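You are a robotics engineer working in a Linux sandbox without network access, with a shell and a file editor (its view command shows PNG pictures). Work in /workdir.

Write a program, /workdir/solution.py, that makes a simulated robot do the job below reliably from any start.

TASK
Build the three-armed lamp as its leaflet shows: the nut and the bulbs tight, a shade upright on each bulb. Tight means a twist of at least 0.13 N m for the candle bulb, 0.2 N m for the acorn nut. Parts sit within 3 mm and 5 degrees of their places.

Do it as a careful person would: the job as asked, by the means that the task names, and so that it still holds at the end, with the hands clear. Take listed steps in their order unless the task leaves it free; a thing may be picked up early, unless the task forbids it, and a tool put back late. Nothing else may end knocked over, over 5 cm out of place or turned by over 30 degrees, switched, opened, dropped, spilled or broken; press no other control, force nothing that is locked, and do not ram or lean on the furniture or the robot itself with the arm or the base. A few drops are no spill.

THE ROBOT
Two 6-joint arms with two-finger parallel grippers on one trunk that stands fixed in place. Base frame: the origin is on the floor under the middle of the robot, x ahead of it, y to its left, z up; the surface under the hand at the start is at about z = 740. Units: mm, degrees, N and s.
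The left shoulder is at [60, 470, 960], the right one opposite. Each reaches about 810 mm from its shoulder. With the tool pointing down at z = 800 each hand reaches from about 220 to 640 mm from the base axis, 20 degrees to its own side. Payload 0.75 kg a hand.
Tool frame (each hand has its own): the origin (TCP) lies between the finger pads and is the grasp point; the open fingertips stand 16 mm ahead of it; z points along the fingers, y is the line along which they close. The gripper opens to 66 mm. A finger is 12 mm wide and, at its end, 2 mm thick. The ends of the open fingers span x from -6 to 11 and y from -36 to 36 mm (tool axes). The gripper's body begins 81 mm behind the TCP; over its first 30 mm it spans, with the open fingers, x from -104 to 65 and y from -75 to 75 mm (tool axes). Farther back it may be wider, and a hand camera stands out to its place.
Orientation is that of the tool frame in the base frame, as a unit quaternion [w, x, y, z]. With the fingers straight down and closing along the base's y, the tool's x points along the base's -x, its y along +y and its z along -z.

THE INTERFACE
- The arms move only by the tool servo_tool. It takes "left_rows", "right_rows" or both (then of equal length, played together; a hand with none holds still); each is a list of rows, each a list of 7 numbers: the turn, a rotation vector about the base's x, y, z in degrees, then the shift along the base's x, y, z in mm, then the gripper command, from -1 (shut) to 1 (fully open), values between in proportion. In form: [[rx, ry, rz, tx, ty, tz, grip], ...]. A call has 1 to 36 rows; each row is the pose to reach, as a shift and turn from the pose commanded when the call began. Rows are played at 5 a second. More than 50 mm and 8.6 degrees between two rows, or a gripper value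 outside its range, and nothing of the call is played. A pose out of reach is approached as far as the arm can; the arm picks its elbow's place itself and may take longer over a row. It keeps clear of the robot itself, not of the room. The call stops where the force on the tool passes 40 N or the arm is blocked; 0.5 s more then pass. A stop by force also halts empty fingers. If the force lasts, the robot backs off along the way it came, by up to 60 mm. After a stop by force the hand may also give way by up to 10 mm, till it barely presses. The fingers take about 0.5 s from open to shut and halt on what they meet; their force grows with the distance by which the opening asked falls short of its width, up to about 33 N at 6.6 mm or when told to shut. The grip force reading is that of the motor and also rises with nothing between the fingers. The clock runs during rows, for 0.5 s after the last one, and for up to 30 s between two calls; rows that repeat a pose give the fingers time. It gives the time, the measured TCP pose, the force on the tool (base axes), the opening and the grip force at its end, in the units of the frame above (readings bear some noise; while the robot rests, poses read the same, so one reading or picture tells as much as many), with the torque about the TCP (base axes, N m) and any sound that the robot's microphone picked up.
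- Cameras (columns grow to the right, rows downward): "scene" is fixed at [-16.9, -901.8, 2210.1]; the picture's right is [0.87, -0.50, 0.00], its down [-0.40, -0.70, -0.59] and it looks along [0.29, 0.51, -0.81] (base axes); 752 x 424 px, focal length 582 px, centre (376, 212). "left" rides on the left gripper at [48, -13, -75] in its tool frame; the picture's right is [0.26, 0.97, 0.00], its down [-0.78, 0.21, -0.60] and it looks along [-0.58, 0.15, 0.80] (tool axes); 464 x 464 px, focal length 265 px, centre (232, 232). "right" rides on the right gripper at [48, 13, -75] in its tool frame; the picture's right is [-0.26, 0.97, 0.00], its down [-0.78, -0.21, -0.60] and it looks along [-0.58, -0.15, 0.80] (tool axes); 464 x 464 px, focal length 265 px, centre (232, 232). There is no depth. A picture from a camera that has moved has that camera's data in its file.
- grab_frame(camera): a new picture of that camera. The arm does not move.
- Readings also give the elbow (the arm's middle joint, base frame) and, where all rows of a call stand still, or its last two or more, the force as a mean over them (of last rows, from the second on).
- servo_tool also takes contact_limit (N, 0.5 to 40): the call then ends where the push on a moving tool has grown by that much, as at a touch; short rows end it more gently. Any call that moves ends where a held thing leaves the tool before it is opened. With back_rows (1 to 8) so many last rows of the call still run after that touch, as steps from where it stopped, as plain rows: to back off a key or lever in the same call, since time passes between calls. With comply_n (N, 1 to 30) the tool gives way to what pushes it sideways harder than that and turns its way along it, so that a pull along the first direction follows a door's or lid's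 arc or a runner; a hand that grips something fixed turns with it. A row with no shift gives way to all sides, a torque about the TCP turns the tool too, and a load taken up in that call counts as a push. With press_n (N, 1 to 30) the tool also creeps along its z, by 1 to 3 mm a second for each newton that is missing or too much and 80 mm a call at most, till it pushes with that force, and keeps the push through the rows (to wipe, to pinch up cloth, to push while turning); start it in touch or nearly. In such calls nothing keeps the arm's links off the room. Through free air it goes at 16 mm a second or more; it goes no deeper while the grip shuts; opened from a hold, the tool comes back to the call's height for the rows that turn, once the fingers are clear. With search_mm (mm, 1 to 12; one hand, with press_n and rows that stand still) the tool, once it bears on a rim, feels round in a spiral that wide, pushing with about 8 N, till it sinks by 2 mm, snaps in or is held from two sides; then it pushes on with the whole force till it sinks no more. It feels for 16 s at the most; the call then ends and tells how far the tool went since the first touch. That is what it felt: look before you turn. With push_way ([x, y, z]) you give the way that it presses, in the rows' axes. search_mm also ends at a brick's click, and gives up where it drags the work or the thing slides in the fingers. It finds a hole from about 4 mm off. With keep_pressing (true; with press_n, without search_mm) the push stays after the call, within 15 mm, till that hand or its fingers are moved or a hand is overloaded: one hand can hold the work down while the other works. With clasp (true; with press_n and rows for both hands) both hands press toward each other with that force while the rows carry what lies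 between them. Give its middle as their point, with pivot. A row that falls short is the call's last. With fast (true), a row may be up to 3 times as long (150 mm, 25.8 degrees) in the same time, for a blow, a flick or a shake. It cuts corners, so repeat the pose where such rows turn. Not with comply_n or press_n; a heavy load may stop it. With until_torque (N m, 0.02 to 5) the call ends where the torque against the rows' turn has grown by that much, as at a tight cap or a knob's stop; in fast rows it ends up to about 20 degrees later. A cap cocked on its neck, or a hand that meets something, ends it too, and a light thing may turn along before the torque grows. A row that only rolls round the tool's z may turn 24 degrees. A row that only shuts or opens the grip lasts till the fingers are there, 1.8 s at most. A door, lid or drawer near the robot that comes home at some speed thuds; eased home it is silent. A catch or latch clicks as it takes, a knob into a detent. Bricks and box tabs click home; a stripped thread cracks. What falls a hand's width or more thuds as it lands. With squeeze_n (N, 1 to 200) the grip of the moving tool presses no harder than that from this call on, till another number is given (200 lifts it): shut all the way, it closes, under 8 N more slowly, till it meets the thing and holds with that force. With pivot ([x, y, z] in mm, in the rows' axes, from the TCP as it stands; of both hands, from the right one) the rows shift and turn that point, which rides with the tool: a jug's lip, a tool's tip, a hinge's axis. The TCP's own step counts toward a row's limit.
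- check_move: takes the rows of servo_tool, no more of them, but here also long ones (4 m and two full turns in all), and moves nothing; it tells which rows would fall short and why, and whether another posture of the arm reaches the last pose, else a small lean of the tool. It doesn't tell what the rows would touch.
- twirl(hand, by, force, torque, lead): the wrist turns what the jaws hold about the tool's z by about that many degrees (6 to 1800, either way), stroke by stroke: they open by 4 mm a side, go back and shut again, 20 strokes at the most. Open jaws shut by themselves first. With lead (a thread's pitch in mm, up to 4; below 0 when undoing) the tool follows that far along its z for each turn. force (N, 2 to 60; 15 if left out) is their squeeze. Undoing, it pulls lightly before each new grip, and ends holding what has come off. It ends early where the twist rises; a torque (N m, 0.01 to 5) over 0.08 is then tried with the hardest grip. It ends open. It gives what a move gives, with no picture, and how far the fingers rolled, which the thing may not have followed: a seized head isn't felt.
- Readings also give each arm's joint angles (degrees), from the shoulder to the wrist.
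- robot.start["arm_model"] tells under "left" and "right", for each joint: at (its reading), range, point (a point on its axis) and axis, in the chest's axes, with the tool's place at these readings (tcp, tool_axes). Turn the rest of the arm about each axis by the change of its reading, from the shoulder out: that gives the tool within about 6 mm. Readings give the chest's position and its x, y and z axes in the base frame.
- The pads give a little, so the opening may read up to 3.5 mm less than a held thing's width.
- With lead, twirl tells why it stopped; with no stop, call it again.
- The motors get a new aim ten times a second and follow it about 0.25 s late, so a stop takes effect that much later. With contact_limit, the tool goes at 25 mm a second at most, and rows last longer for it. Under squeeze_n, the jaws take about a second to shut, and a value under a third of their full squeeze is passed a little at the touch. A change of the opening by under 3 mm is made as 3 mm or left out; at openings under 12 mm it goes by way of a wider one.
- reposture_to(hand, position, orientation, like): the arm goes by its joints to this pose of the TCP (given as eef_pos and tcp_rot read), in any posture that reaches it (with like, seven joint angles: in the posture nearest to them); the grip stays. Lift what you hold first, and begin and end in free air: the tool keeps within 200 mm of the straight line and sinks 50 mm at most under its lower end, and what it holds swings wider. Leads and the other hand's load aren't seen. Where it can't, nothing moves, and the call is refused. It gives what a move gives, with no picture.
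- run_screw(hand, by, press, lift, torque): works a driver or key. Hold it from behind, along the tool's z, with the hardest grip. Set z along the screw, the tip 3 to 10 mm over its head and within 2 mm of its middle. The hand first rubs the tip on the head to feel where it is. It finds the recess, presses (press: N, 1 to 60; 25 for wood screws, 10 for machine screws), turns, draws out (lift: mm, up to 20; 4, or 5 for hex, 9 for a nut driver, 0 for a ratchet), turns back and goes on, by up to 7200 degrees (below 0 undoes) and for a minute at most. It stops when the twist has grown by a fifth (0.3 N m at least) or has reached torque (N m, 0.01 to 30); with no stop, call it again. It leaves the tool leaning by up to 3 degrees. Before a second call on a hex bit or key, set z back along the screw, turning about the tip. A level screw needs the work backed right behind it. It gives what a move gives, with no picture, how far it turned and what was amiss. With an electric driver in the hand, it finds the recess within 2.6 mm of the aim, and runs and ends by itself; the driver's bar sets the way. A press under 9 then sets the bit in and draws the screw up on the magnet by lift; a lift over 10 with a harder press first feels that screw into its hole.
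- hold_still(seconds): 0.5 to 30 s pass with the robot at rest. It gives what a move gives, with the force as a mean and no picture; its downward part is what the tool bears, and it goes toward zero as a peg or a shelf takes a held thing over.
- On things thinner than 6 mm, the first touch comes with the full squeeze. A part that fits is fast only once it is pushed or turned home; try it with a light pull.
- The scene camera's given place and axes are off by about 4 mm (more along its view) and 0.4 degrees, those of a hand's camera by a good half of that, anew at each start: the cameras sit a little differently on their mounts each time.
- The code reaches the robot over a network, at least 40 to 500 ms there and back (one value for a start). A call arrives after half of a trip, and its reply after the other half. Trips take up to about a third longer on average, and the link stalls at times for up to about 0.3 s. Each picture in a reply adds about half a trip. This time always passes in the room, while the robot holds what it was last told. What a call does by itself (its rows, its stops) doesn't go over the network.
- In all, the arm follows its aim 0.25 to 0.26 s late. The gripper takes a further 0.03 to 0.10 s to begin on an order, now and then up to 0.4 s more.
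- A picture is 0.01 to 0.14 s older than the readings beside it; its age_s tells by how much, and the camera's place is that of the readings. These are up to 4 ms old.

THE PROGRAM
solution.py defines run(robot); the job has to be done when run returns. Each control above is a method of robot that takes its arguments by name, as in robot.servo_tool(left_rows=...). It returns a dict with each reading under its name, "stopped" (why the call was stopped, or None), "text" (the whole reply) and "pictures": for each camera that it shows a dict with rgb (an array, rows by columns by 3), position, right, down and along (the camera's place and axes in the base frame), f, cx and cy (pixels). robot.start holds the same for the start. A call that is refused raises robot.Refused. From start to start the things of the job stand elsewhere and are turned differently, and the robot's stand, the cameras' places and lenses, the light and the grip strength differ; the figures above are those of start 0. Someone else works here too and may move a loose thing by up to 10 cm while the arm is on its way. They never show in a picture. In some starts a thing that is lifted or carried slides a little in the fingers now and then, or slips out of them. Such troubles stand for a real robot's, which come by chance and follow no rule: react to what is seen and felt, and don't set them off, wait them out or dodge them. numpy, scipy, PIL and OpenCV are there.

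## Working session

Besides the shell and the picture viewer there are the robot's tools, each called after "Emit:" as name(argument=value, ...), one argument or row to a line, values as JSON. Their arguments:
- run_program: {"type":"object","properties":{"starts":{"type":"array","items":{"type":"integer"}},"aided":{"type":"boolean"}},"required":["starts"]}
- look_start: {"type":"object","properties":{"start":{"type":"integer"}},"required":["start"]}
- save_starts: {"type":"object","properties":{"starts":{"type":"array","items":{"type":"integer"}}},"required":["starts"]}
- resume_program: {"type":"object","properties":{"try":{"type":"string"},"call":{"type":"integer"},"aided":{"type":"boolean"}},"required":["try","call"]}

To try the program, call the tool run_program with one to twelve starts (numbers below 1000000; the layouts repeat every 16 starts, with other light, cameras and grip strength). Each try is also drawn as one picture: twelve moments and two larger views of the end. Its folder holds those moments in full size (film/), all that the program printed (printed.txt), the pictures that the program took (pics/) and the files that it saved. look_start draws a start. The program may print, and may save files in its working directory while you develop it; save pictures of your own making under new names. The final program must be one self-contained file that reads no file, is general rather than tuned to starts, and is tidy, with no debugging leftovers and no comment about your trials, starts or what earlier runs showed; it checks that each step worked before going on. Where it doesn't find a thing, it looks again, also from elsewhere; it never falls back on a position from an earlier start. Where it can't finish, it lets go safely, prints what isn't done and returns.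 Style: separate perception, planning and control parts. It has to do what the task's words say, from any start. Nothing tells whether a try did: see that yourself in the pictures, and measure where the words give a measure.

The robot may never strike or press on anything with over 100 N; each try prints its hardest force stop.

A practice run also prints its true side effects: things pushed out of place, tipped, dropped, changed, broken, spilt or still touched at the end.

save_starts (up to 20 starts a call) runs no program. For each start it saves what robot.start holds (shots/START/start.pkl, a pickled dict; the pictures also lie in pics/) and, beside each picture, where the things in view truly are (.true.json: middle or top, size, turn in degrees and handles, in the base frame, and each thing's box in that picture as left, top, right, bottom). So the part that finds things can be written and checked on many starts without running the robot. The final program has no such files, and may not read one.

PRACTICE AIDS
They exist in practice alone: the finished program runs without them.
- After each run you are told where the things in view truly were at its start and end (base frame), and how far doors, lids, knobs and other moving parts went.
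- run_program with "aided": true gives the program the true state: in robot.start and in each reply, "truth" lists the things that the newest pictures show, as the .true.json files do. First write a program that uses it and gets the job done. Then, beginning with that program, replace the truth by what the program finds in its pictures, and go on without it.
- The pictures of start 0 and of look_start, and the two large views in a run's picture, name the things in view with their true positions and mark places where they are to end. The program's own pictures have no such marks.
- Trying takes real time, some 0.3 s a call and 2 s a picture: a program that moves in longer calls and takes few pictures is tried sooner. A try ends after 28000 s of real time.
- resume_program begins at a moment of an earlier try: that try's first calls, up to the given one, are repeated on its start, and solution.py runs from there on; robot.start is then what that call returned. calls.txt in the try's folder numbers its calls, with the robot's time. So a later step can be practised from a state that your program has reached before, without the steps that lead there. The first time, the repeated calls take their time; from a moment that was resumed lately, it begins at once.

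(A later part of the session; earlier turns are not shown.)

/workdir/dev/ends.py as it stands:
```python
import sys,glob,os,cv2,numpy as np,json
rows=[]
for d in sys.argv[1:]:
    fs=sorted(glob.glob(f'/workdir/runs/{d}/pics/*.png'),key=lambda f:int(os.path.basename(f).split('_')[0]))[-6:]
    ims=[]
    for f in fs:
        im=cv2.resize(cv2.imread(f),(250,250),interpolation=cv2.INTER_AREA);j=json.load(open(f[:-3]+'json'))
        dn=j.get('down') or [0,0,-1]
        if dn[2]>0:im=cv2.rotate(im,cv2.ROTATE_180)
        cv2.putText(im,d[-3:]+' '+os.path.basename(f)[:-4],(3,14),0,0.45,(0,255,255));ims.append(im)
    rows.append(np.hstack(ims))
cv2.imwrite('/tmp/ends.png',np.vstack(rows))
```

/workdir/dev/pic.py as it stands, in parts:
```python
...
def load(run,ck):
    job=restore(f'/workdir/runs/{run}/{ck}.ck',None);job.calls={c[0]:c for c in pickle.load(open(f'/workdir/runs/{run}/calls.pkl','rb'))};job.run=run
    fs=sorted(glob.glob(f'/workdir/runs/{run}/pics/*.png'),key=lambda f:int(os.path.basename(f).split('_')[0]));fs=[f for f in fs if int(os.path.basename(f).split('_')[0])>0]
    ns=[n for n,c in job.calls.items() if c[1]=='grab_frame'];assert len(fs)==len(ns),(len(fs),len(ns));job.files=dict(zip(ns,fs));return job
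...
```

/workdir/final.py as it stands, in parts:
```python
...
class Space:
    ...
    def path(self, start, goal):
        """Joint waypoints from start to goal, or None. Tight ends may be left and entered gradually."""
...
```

View /workdir/runs/040_start282/film.png

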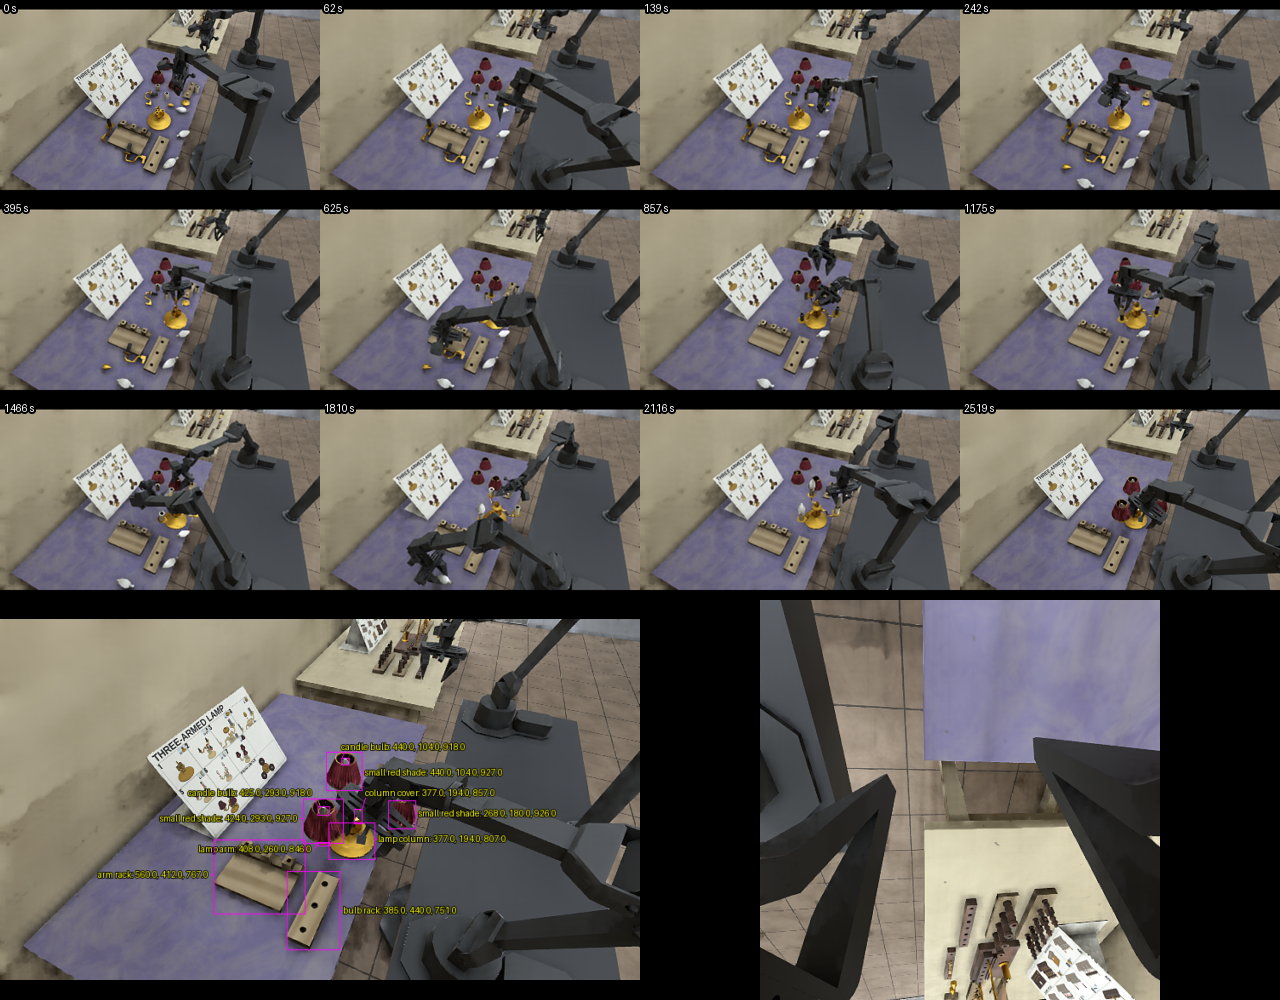

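View /workdir/runs/040_start272/film.png

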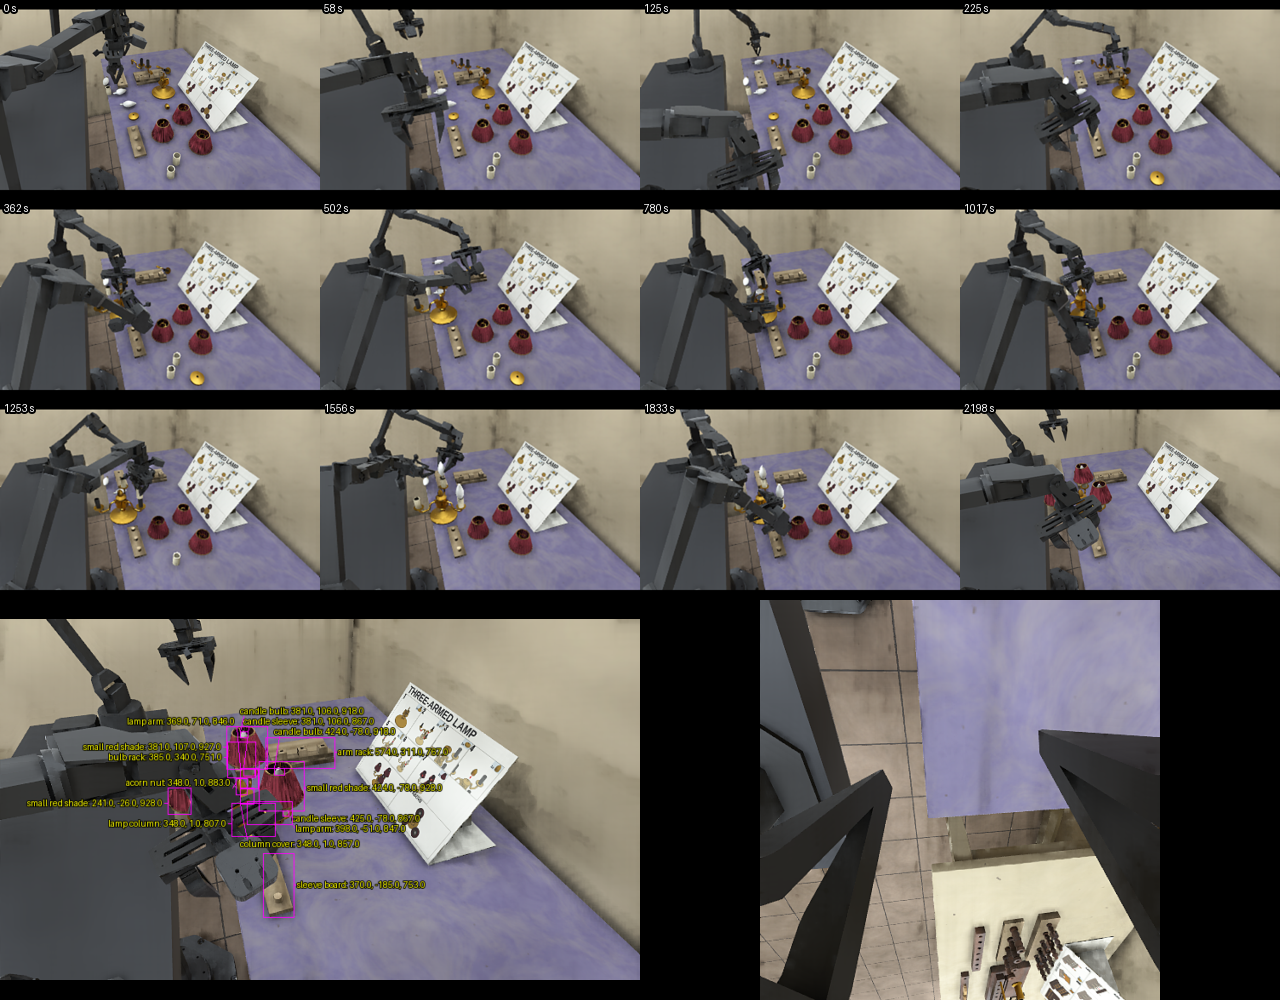

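```bash
cd /workdir && python dev/ends.py 040_start282 040_start279 040_start285 040_start287 040_start276 040_start272; cat dev/seq.py; head -5 runs/040_start282/calls.txt; grep -n -i -E "left the tool|thud|stopped|blocked" runs/040_start*/calls.txt | cut -c1-260 | head -40
```

```text
import sys,glob,os,cv2,numpy as np,json
d,t0,t1=sys.argv[1],float(sys.argv[2]),float(sys.argv[3]);S=int(sys.argv[4]) if len(sys.argv)>4 else 180
fs=sorted(glob.glob(f'/workdir/runs/{d}/pics/*.png'),key=lambda f:int(os.path.basename(f).split('_')[0]))
ts=[float(l.split()[1]) for l in open(f'/workdir/runs/{d}/calls.txt') if 'grab_frame' in l]
fs=fs[-len(ts):];ims=[]
for f,t in zip(fs,ts):
    if not t0<=t<=t1:continue
    im=cv2.resize(cv2.imread(f),(S,S),interpolation=cv2.INTER_AREA);j=json.load(open(f[:-3]+'json'))
    if j['down'][2]>0:im=cv2.rotate(im,cv2.ROTATE_180)
    cv2.putText(im,f'{t:.0f} '+os.path.basename(f)[:-4],(3,14),0,0.42,(0,255,255));ims.append(im)
n=1500//S;ims+=[ims[0]*0]*(-len(ims)%n);print(len(ims))
cv2.imwrite('/tmp/seq.png',np.vstack([np.hstack(ims[k:k+n]) for k in range(0,len(ims),n)]))
1 1.1 s reposture_to
2 3.7 s servo_tool
3 4.0 s grab_frame
4 5.3 s reposture_to
5 7.9 s servo_tool
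```

View /tmp/ends.png

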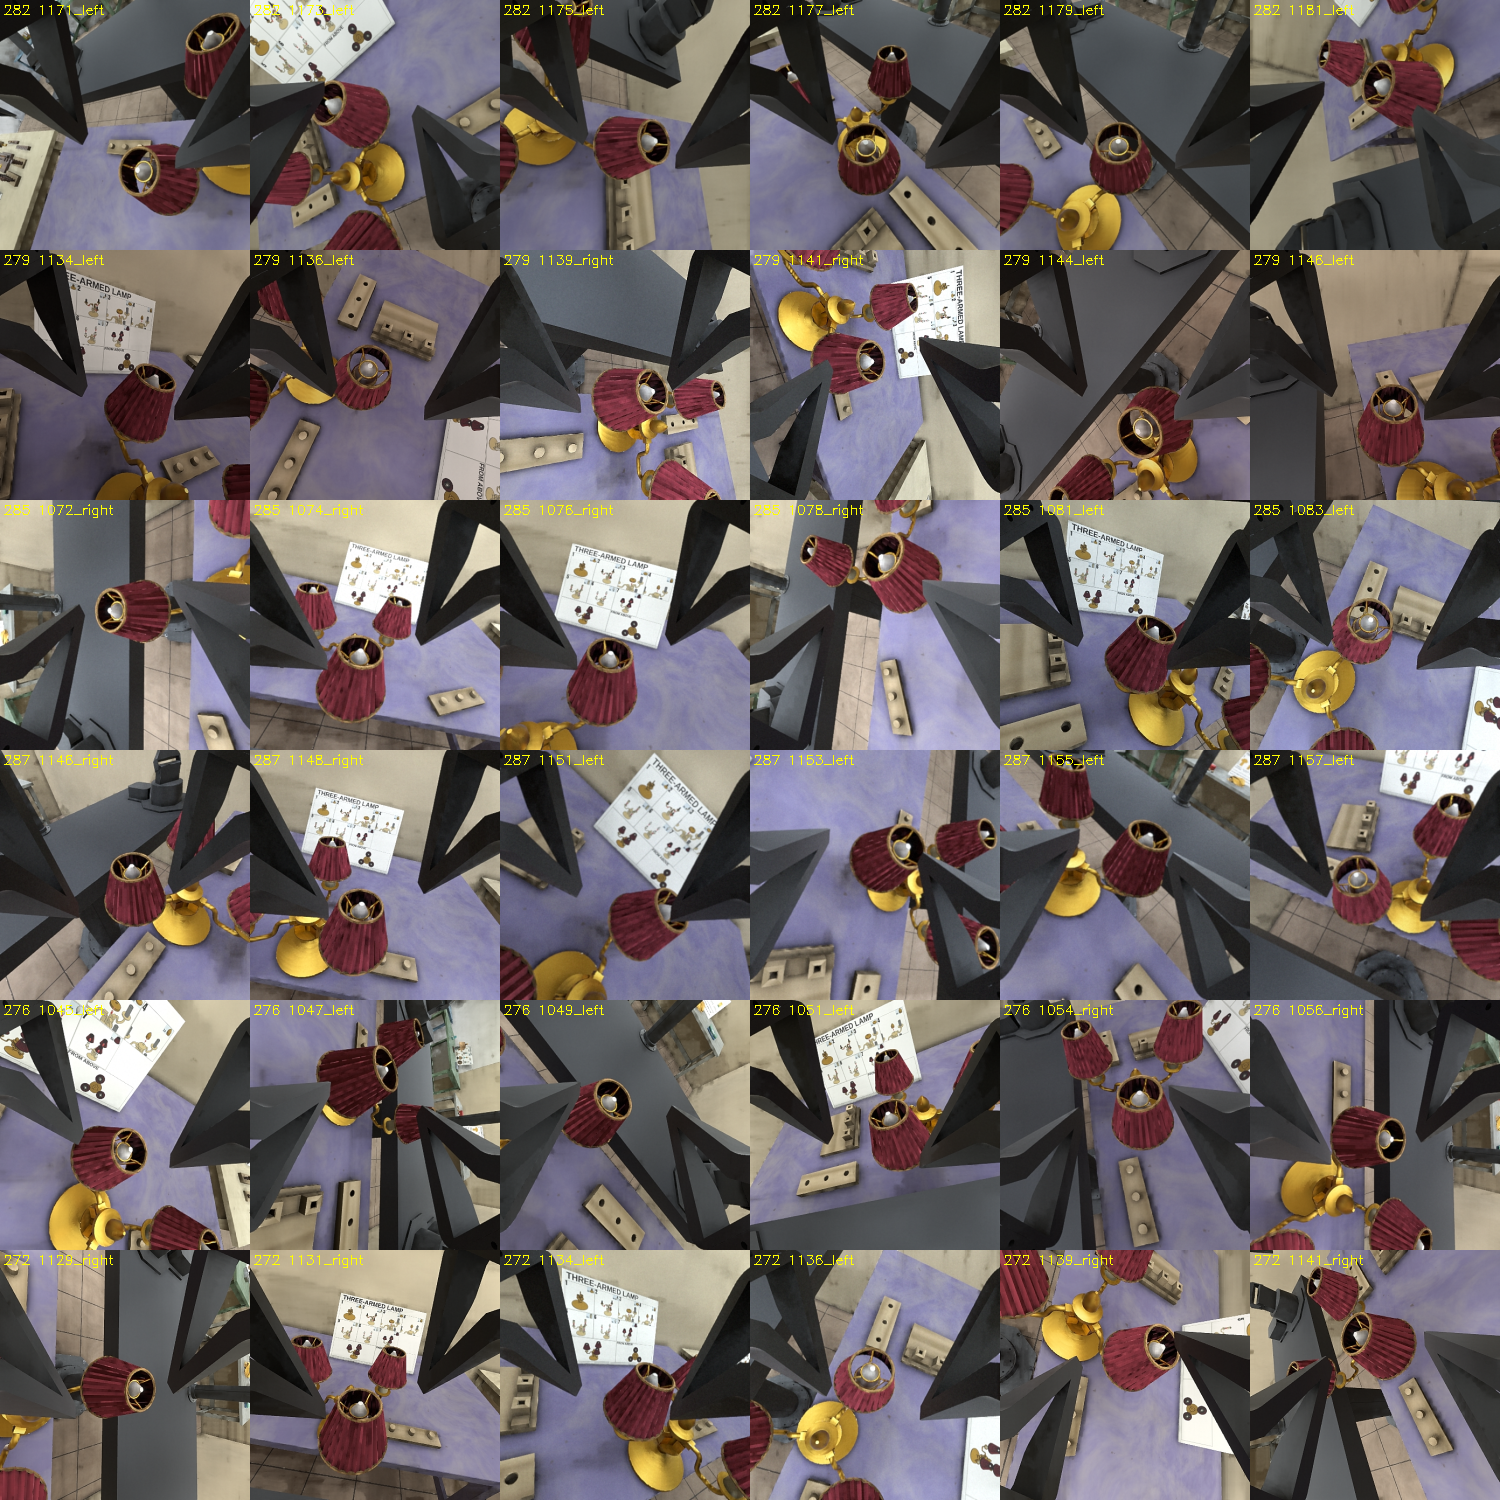

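```bash
cd /workdir && python dev/seq.py 040_start272 440 1080 125 && cp /tmp/seq.png /tmp/seq272.png; python dev/seq.py 040_start282 1250 1750 150 && cp /tmp/seq.png /tmp/seq282.png
```

```text
84
60
```

View /tmp/seq272.png

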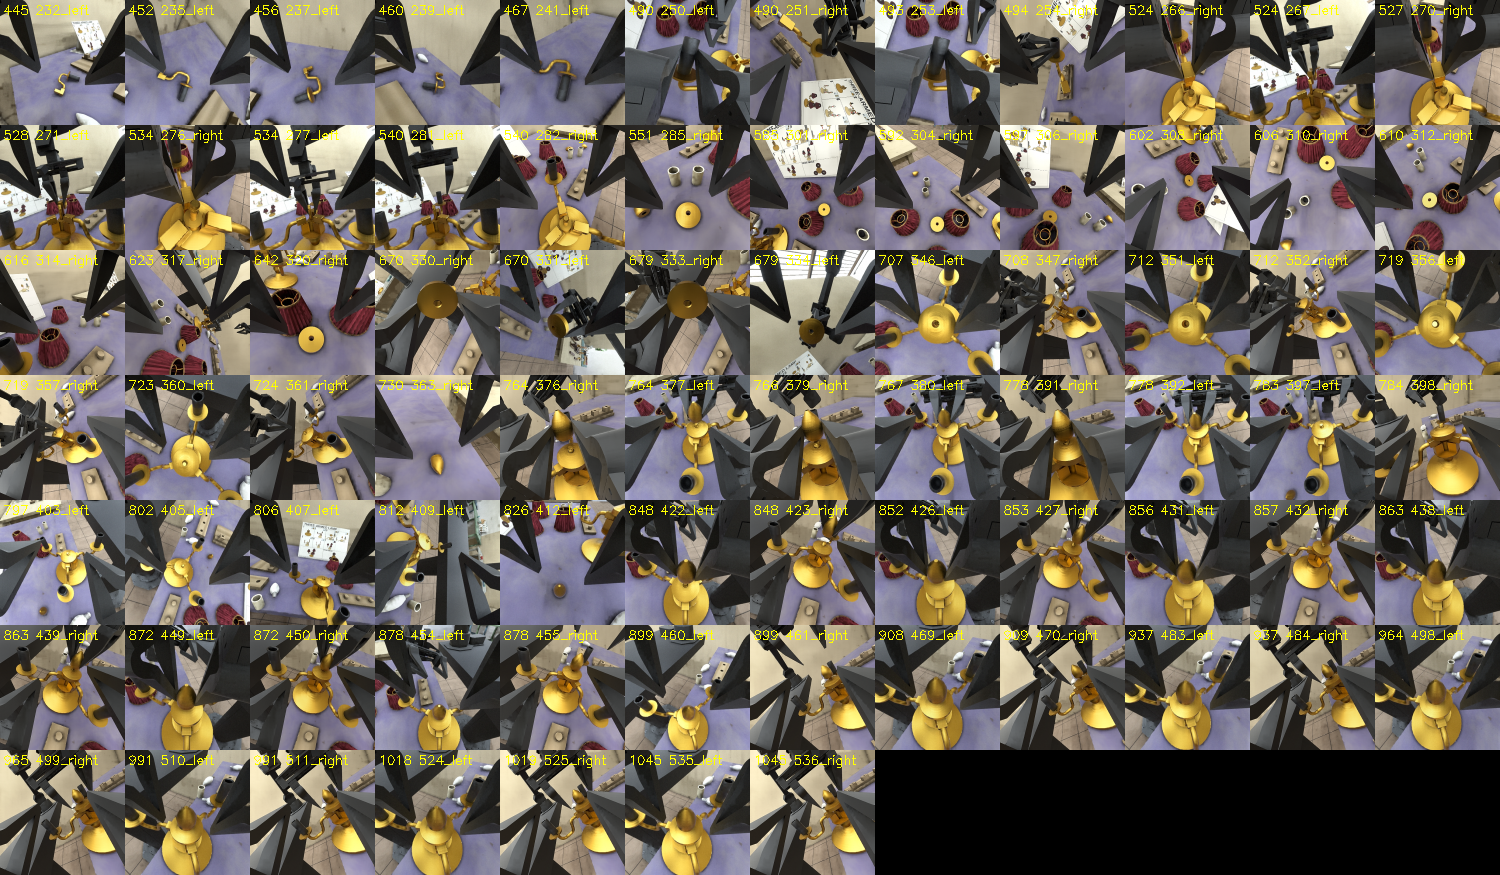

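View /tmp/seq282.png

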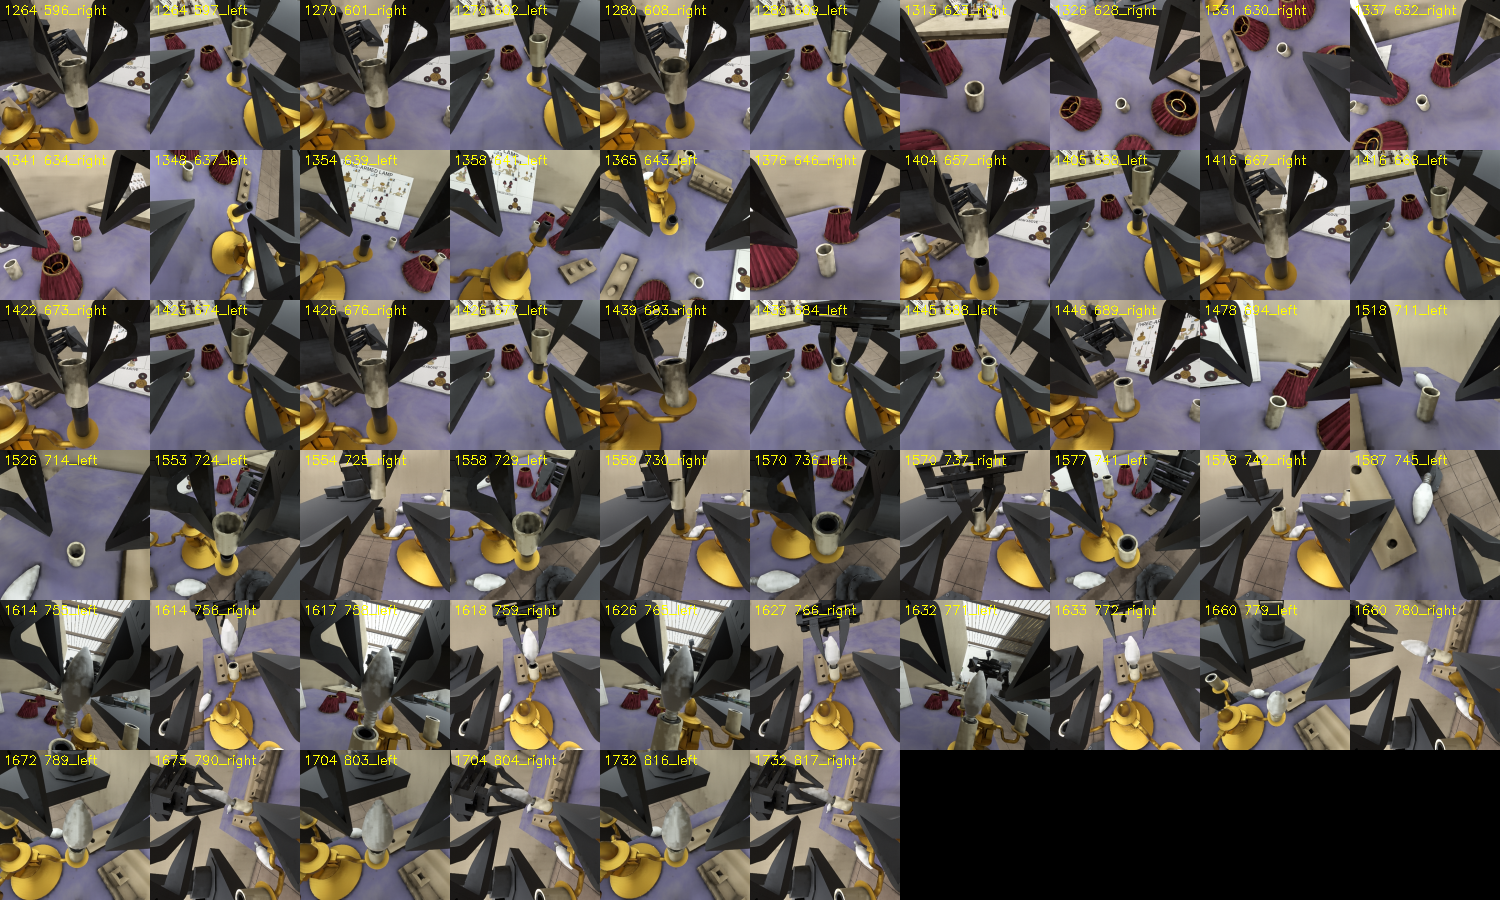

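Emit:
run_program(
  starts=[298,273,274,275,277,278],
  aided=false,
)

```text
start 298: the program ran to its end; ended at 2174 s after 1030 calls; force stops 0; side effects: none; picture: runs/041_start298/film.png
truly, at the start (base frame, mm): lamp column middle [463.0, 240.0, 807.0], turned -9.0 degrees; lamp arm middle [684.0, 441.0, 783.0], turned -79.0 degrees; candle sleeve middle [580.0, 0.0, 764.0], turned 34.0 degrees; small red shade middle [623.0, -99.0, 778.0], turned -163.0 degrees; lamp arm middle [487.0, 491.0, 760.0], turned 11.0 degrees; candle sleeve middle [323.0, -91.0, 764.0], turned -66.0 degrees; small red shade middle [637.0, -282.0, 778.0], turned 89.0 degrees; lamp arm middle [583.0, 101.0, 756.0], turned -67.0 degrees; candle sleeve middle [492.0, 50.0, 764.0], turned -134.0 degrees; small red shade middle [479.0, -88.0, 778.0], turned -176.0 degrees; column cover middle [360.0, 42.0, 748.0], turned 5.0 degrees; candle bulb middle [306.0, 459.0, 757.0], turned -11.0 degrees; candle bulb middle [301.0, 281.0, 757.0], turned 169.0 degrees; candle bulb middle [358.0, 119.0, 757.0], turned -62.0 degrees; acorn nut middle [438.0, 107.0, 753.0], turned -164.0 degrees; sleeve board middle [370.0, -85.0, 753.0], turned -90.0 degrees
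truly, at the end (base frame, mm): lamp column middle [377.0, 194.0, 807.0], turned -23.0 degrees; lamp arm middle [304.0, 187.0, 846.0], turned -175.0 degrees; small red shade middle [267.0, 183.0, 928.0], turned -53.0 degrees; lamp arm middle [420.0, 135.0, 846.0], turned -55.0 degrees; small red shade middle [424.0, 294.0, 927.0], turned -151.0 degrees; lamp arm middle [408.0, 260.0, 847.0], turned 64.0 degrees; small red shade middle [442.0, 105.0, 928.0], turned -110.0 degrees; column cover middle [377.0, 195.0, 857.0], turned 22.0 degrees; candle bulb middle [441.0, 105.0, 918.0], turned 83.0 degrees; acorn nut middle [377.0, 194.0, 883.0], turned -149.0 degrees; bulb rack middle [385.0, 440.0, 751.0], turned -90.0 degrees; arm rack middle [560.0, 413.0, 767.0], turned 90.0 degrees; sleeve board middle [370.0, -85.0, 753.0], turned -90.0 degrees
The lamp is built.

start 273: the program ran to its end; ended at 2110 s after 1069 calls; force stops 0; side effects: none; picture: runs/041_start273/film.png
truly, at the start (base frame, mm): lamp column middle [505.0, 13.0, 807.0], turned -94.0 degrees; lamp arm middle [528.0, 184.0, 783.0], turned -24.0 degrees; candle sleeve middle [316.0, -235.0, 764.0], turned 45.0 degrees; small red shade middle [642.0, -167.0, 778.0], turned -176.0 degrees; lamp arm middle [580.0, 317.0, 805.0], turned 97.0 degrees; candle sleeve middle [464.0, -120.0, 764.0], turned -47.0 degrees; small red shade middle [540.0, -443.0, 778.0], turned 126.0 degrees; lamp arm middle [759.0, 443.0, 756.0], turned -34.0 degrees; candle sleeve middle [364.0, -337.0, 764.0], turned 42.0 degrees; small red shade middle [489.0, -287.0, 778.0], turned -90.0 degrees; column cover middle [359.0, 71.0, 748.0], turned 79.0 degrees; candle bulb middle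 [422.0, 173.0, 757.0], turned -72.0 degrees; candle bulb middle [311.0, 360.0, 757.0], turned -27.0 degrees; candle bulb middle [389.0, 503.0, 757.0], turned 140.0 degrees; acorn nut middle [643.0, 126.0, 753.0], turned -116.0 degrees; sleeve board middle [370.0, -185.0, 753.0], turned -90.0 degrees
truly, at the end (base frame, mm): lamp column middle [368.0, 35.0, 807.0], turned -57.0 degrees; lamp arm middle [431.0, 73.0, 846.0], turned 30.0 degrees; candle sleeve middle [371.0, -74.0, 867.0], turned 39.0 degrees; small red shade middle [371.0, -75.0, 927.0], turned -54.0 degrees; small red shade middle [463.0, 91.0, 927.0], turned 10.0 degrees; lamp arm middle [370.0, -38.0, 846.0], turned -89.0 degrees; small red shade middle [270.0, 85.0, 927.0], turned 30.0 degrees; column cover middle [369.0, 35.0, 857.0], turned 68.0 degrees; candle bulb middle [463.0, 91.0, 918.0], turned 47.0 degrees; candle bulb middle [371.0, -75.0, 918.0], turned 92.0 degrees; candle bulb middle [271.0, 85.0, 918.0], turned 90.0 degrees; acorn nut middle [368.0, 35.0, 883.0], turned 51.0 degrees; bulb rack middle [385.0, 340.0, 751.0], turned -90.0 degrees; sleeve board middle [370.0, -185.0, 753.0], turned -90.0 degrees; arm rack middle [574.0, 313.0, 767.0], turned 96.0 degrees
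Trying again: the left hand did not get its grip
Trying again: the bulb is not where it was
Trying again: the lamp is not where it was
The lamp is built.

start 274: the program ran to its end; ended at 2024 s after 932 calls; force stops 0; side effects: none; picture: runs/041_start274/film.png
truly, at the start (base frame, mm): lamp column middle [520.0, 12.0, 807.0], turned 90.0 degrees; lamp arm middle [391.0, 282.0, 805.0], turned 97.0 degrees; candle sleeve middle [417.0, -371.0, 764.0], turned -25.0 degrees; small red shade middle [352.0, -25.0, 778.0], turned -36.0 degrees; lamp arm middle [457.0, 290.0, 805.0], turned 97.0 degrees; candle sleeve middle [347.0, -149.0, 764.0], turned -77.0 degrees; small red shade middle [566.0, -373.0, 778.0], turned -6.0 degrees; lamp arm middle [489.0, 397.0, 763.0], turned -111.0 degrees; candle sleeve middle [358.0, -228.0, 764.0], turned 19.0 degrees; small red shade middle [308.0, -436.0, 778.0], turned -155.0 degrees; column cover middle [217.0, 12.0, 748.0], turned -135.0 degrees; candle bulb middle [466.0, 159.0, 757.0], turned 109.0 degrees; candle bulb middle [292.0, 468.0, 757.0], turned -121.0 degrees; candle bulb middle [370.0, 125.0, 757.0], turned 52.0 degrees; acorn nut middle [413.0, -171.0, 753.0], turned 115.0 degrees; sleeve board middle [270.0, -235.0, 753.0], turned -90.0 degrees
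truly, at the end (base frame, mm): lamp column middle [329.0, -32.0, 807.0], turned 119.0 degrees; lamp arm middle [332.0, 41.0, 846.0], turned 87.0 degrees; small red shade middle [423.0, -89.0, 928.0], turned 105.0 degrees; lamp arm middle [264.0, -65.0, 846.0], turned -153.0 degrees; small red shade middle [334.0, 78.0, 928.0], turned 145.0 degrees; lamp arm middle [391.0, -69.0, 847.0], turned -31.0 degrees; small red shade middle [231.0, -82.0, 928.0], turned -3.0 degrees; column cover middle [328.0, -32.0, 857.0], turned -119.0 degrees; candle bulb middle [334.0, 78.0, 918.0], turned 68.0 degrees; candle bulb middle [423.0, -88.0, 918.0], turned 114.0 degrees; candle bulb middle [231.0, -82.0, 918.0], turned -161.0 degrees; acorn nut middle [329.0, -32.0, 883.0], turned -85.0 degrees; bulb rack middle [285.0, 290.0, 751.0], turned -90.0 degrees; sleeve board middle [270.0, -235.0, 753.0], turned -90.0 degrees; arm rack middle [456.0, 284.0, 767.0], turned 96.0 degrees
The lamp is built.

start 275: the program ran to its end; ended at 2121 s after 1006 calls; force stops 0; side effects: none; picture: runs/041_start275/film.png
truly, at the start (base frame, mm): lamp column middle [591.0, 63.0, 807.0], turned 172.0 degrees; lamp arm middle [436.0, 28.0, 783.0], turned 79.0 degrees; candle sleeve middle [300.0, -165.0, 764.0], turned -40.0 degrees; small red shade middle [662.0, -156.0, 778.0], turned -25.0 degrees; lamp arm middle [413.0, 127.0, 757.0], turned 8.0 degrees; candle sleeve middle [361.0, -221.0, 753.0], turned 100.0 degrees; small red shade middle [633.0, -342.0, 778.0], turned 180.0 degrees; lamp arm middle [652.0, 392.0, 773.0], turned -94.0 degrees; candle sleeve middle [312.0, -278.0, 764.0], turned -43.0 degrees; small red shade middle [484.0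, -372.0, 778.0], turned 18.0 degrees; column cover middle [506.0, -104.0, 748.0], turned 51.0 degrees; candle bulb middle [303.0, 177.0, 757.0], turned 122.0 degrees; candle bulb middle [303.0, 262.0, 757.0], turned 149.0 degrees; candle bulb middle [484.0, 473.0, 757.0], turned 2.0 degrees; acorn nut middle [529.0, 199.0, 753.0], turned 162.0 degrees; sleeve board middle [411.0, -202.0, 753.0], turned -81.0 degrees
truly, at the end (base frame, mm): lamp column middle [373.0, 25.0, 807.0], turned -167.0 degrees; lamp arm middle [390.0, -46.0, 846.0], turned -76.0 degrees; candle sleeve middle [399.0, -81.0, 867.0], turned -98.0 degrees; small red shade middle [267.0, 54.0, 927.0], turned 102.0 degrees; lamp arm middle [303.0, 45.0, 847.0], turned 165.0 degrees; candle sleeve middle [455.0, 99.0, 867.0], turned -156.0 degrees; small red shade middle [455.0, 98.0, 928.0], turned 33.0 degrees; lamp arm middle [427.0, 74.0, 846.0], turned 41.0 degrees; candle sleeve middle [267.0, 54.0, 867.0], turned 48.0 degrees; small red shade middle [400.0, -81.0, 927.0], turned -12.0 degrees; column cover middle [373.0, 25.0, 857.0], turned 99.0 degrees; candle bulb middle [455.0, 98.0, 918.0], turned 76.0 degrees; candle bulb middle [267.0, 54.0, 918.0], turned 75.0 degrees; candle bulb middle [399.0, -82.0, 918.0], turned 108.0 degrees; acorn nut middle [373.0, 25.0, 883.0], turned -71.0 degrees; bulb rack middle [385.0, 340.0, 751.0], turned -90.0 degrees
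Trying again: the arm is not where it should be
Trying again: the nut is not where it was
The lamp is built.

start 277: the program ran to its end; ended at 1606 s after 888 calls; force stops 0; side effects: none; picture: runs/041_start277/film.png
truly, at the start (base frame, mm): lamp column middle [466.0, 77.0, 807.0], turned 178.0 degrees; lamp arm middle [508.0, 343.0, 805.0], turned 70.0 degrees; candle sleeve middle [390.0, -324.0, 764.0], turned 154.0 degrees; small red shade middle [609.0, -153.0, 778.0], turned 13.0 degrees; lamp arm middle [570.0, 320.0, 805.0], turned 70.0 degrees; candle sleeve middle [617.0, 20.0, 764.0], turned 120.0 degrees; small red shade middle [682.0, -345.0, 778.0], turned -16.0 degrees; lamp arm middle [415.0, 491.0, 783.0], turned -160.0 degrees; candle sleeve middle [569.0, -274.0, 764.0], turned -145.0 degrees; small red shade middle [480.0, -250.0, 778.0], turned -90.0 degrees; column cover middle [443.0, -146.0, 748.0], turned 130.0 degrees; candle bulb middle [363.0, 193.0, 757.0], turned -79.0 degrees; candle bulb middle [316.0, 305.0, 757.0], turned -125.0 degrees; candle bulb middle [627.0, 161.0, 757.0], turned -66.0 degrees; acorn nut middle [446.0, -68.0, 753.0], turned -37.0 degrees; sleeve board middle [370.0, -185.0, 753.0], turned -90.0 degrees
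truly, at the end (base frame, mm): lamp column middle [351.0, 23.0, 807.0], turned -177.0 degrees; lamp arm middle [357.0, -50.0, 846.0], turned -85.0 degrees; candle sleeve middle [252.0, 70.0, 867.0], turned -119.0 degrees; small red shade middle [446.0, 80.0, 927.0], turned -167.0 degrees; lamp arm middle [285.0, 54.0, 847.0], turned 155.0 degrees; candle sleeve middle [445.0, 80.0, 867.0], turned 39.0 degrees; small red shade middle [252.0, 69.0, 927.0], turned 152.0 degrees; lamp arm middle [413.0, 61.0, 846.0], turned 31.0 degrees; candle sleeve middle [360.0, -87.0, 867.0], turned -125.0 degrees; small red shade middle [360.0, -88.0, 928.0], turned -36.0 degrees; column cover middle [351.0, 23.0, 857.0], turned 96.0 degrees; candle bulb middle [252.0, 69.0, 918.0], turned 66.0 degrees; candle bulb middle [360.0, -87.0, 918.0], turned 98.0 degrees; candle bulb middle [445.0, 80.0, 918.0], turned 134.0 degrees; acorn nut middle [351.0, 23.0, 883.0], turned -71.0 degrees; bulb rack middle [385.0, 340.0, 751.0], turned -90.0 degrees
The lamp is built.

start 278: the program ran to its end; ended at 2222 s after 985 calls; force stops 0; side effects: none; picture: runs/041_start278/film.png
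truly, at the start (base frame, mm): lamp column middle [607.0, 159.0, 807.0], turned -166.0 degrees; lamp arm middle [531.0, 454.0, 800.0], turned 107.0 degrees; candle sleeve middle [459.0, 215.0, 764.0], turned -132.0 degrees; small red shade middle [545.0, -24.0, 778.0], turned 17.0 degrees; lamp arm middle [334.0, 262.0, 783.0], turned -132.0 degrees; candle sleeve middle [306.0, -45.0, 764.0], turned -67.0 degrees; small red shade middle [625.0, -245.0, 778.0], turned -104.0 degrees; lamp arm middle [618.0, 477.0, 771.0], turned -120.0 degrees; candle sleeve middle [430.0, -94.0, 764.0], turned 35.0 degrees; small red shade middle [447.0, -332.0, 778.0], turned 6.0 degrees; column cover middle [444.0, 283.0, 748.0], turned 170.0 degrees; candle bulb middle [521.0, 584.0, 757.0], turned 156.0 degrees; candle bulb middle [533.0, 327.0, 757.0], turned 127.0 degrees; candle bulb middle [303.0, 407.0, 757.0], turned 64.0 degrees; acorn nut middle [452.0, 99.0, 753.0], turned 52.0 degrees; sleeve board middle [370.0, -85.0, 753.0], turned -90.0 degrees
truly, at the end (base frame, mm): lamp column middle [378.0, 95.0, 807.0], turned 179.0 degrees; lamp arm middle [442.0, 128.0, 846.0], turned 27.0 degrees; candle sleeve middle [475.0, 144.0, 867.0], turned -167.0 degrees; small red shade middle [284.0, 153.0, 927.0], turned 44.0 degrees; lamp arm middle [315.0, 133.0, 846.0], turned 148.0 degrees; candle sleeve middle [284.0, 153.0, 867.0], turned 50.0 degrees; small red shade middle [475.0, 145.0, 928.0], turned 3.0 degrees; lamp arm middle [377.0, 22.0, 847.0], turned -90.0 degrees; candle sleeve middle [378.0, -14.0, 867.0], turned 54.0 degrees; small red shade middle [378.0, -16.0, 928.0], turned 158.0 degrees; column cover middle [377.0, 95.0, 857.0], turned -164.0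 degrees; candle bulb middle [377.0, -15.0, 918.0], turned -135.0 degrees; candle bulb middle [284.0, 153.0, 918.0], turned 81.0 degrees; candle bulb middle [476.0, 145.0, 918.0], turned 103.0 degrees; acorn nut middle [378.0, 95.0, 883.0], turned -92.0 degrees; bulb rack middle [385.0, 440.0, 751.0], turned -90.0 degrees
Trying again: the left hand did not get its grip
Trying again: the nut is not where it should be
The lamp is built.
```

```bash
cd /workdir && md5sum solution.py final.py runs/04[01]_start*/solution.py | awk '{print $1}' | sort | uniq -c; python dev/ends.py 041_start298 041_start273 041_start274 041_start275 041_start277 041_start278; cp final.py /tmp/final_v2.py; cp final.py dev/final_v2.py
```

```text
     14 ff25b620409f64b24303b17795b454a9
```

View /tmp/ends.png

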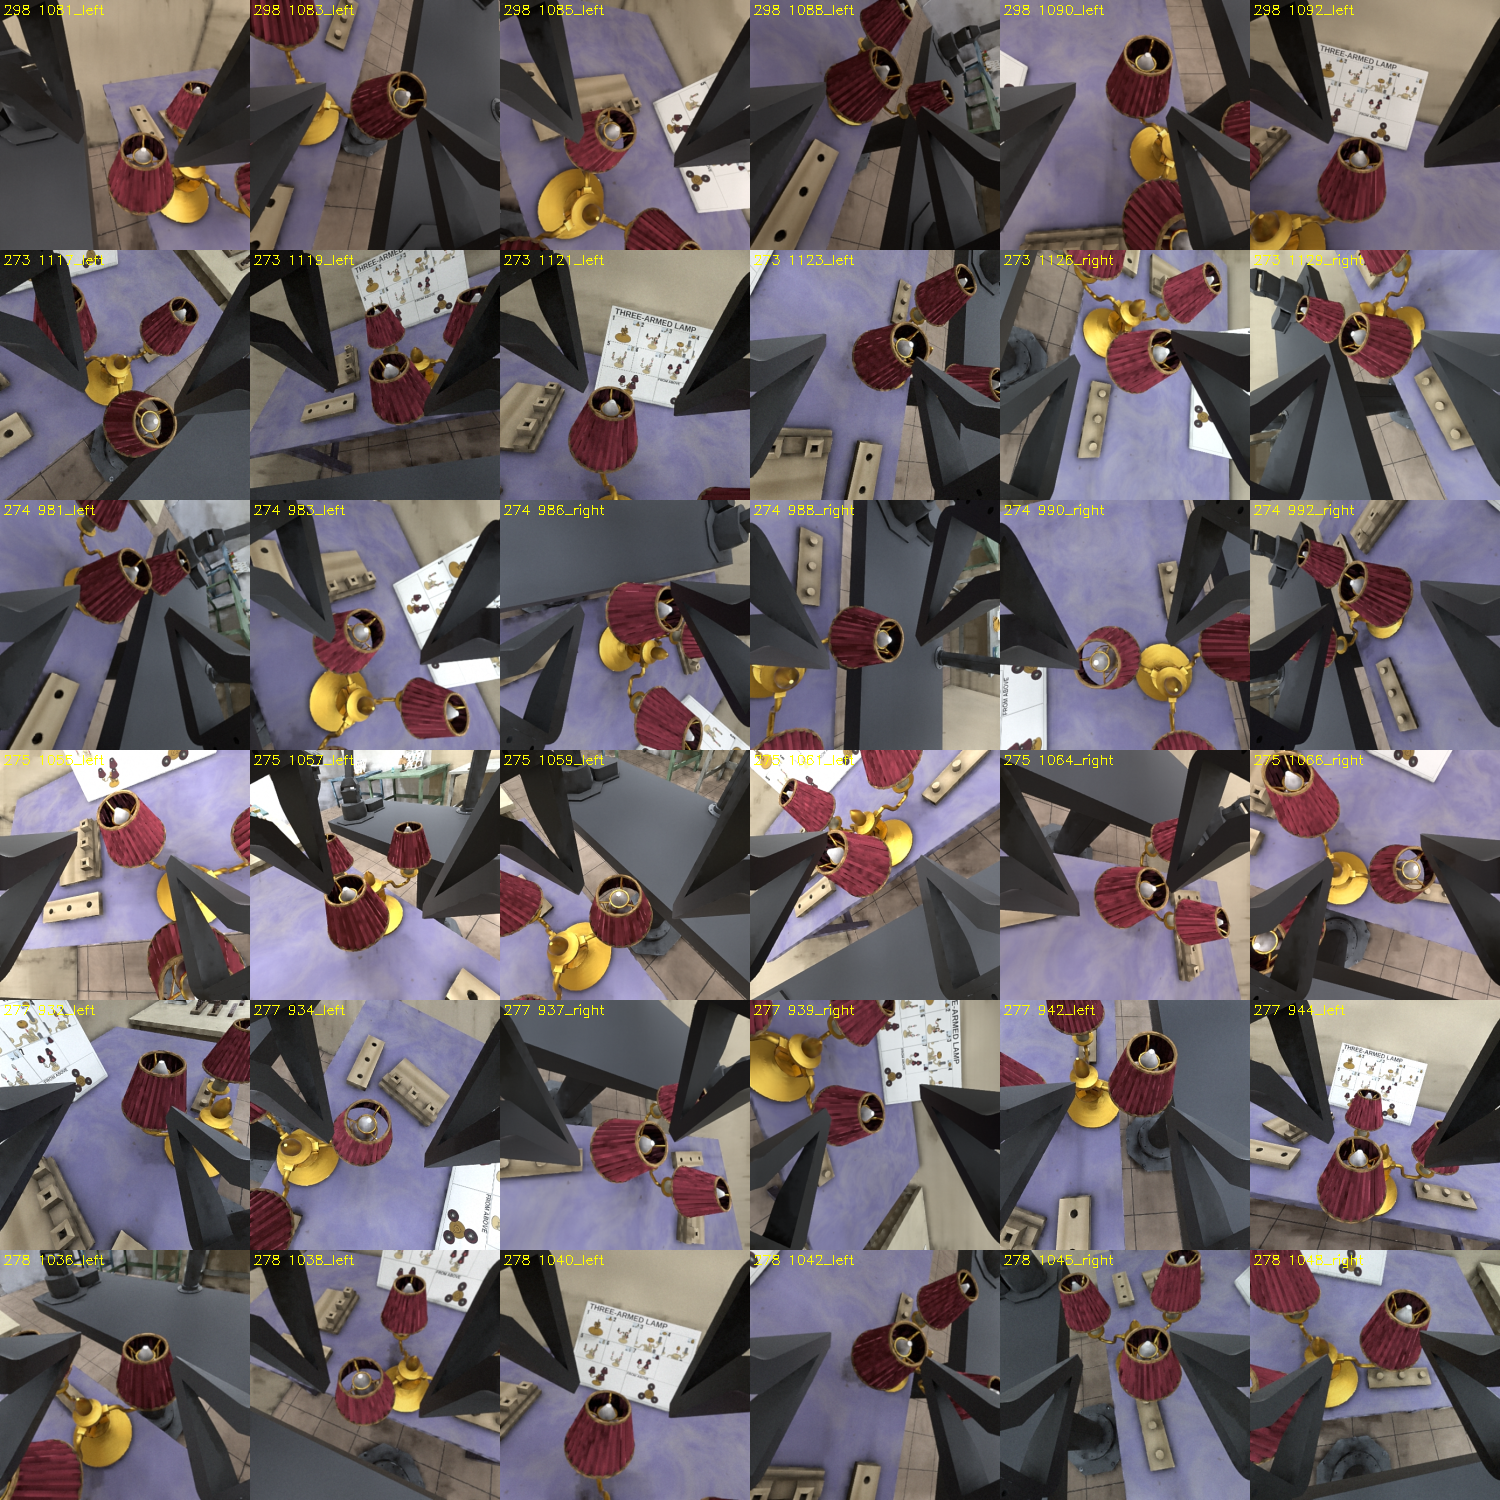

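```bash
cd /workdir && cat > dev/sleeves.py <<'E'
"""one picture per thread-tightening spell of each run, looking level at the lamp"""
import sys,glob,os,cv2,numpy as np,json
rows=[]
for d in sys.argv[1:]:
    fs=sorted(glob.glob(f'/workdir/runs/{d}/pics/*.png'),key=lambda f:int(os.path.basename(f).split('_')[0]))
    ts=[float(l.split()[1]) for l in open(f'/workdir/runs/{d}/calls.txt') if 'grab_frame' in l];fs=fs[-len(ts):]
    # tightening: pairs of pictures about 25-35 s apart
    pairs=[k for k in range(2,len(ts)-1) if ts[k+1]-ts[k]<1.6 and ts[k-1]-ts[k-2]<1.6 and 20<ts[k]-ts[k-1]<45]
    groups=[]
    for k in pairs:
        if groups and k-groups[-1][-1]<=2:groups[-1].append(k)
        else:groups.append([k])
    groups=[g for g in groups if len(g)>=2][-4:];ims=[]
    for g in groups:
        k=g[-1]+1;im=cv2.resize(cv2.imread(fs[k]),(185,185),interpolation=cv2.INTER_AREA);j=json.load(open(fs[k][:-3]+'json'))
        if j['down'][2]>0:im=cv2.rotate(im,cv2.ROTATE_180)
        cv2.putText(im,f'{d[-3:]} {ts[k]:.0f}s',(3,14),0,0.45,(0,255,255));ims.append(im)
    ims+=[np.zeros((185,185,3),np.uint8)]*(4-len(ims));rows.append(np.hstack(ims))
rows+=[rows[0]*0]*(len(rows)%2)
cv2.imwrite('/tmp/sleeves.png',np.vstack([np.hstack(rows[k:k+2]) for k in range(0,len(rows),2)]))
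E
python dev/sleeves.py $(cd runs; ls -d 040_* 041_*); python dev/seq.py 041_start273 1150 2000 125
```

```text
108
```

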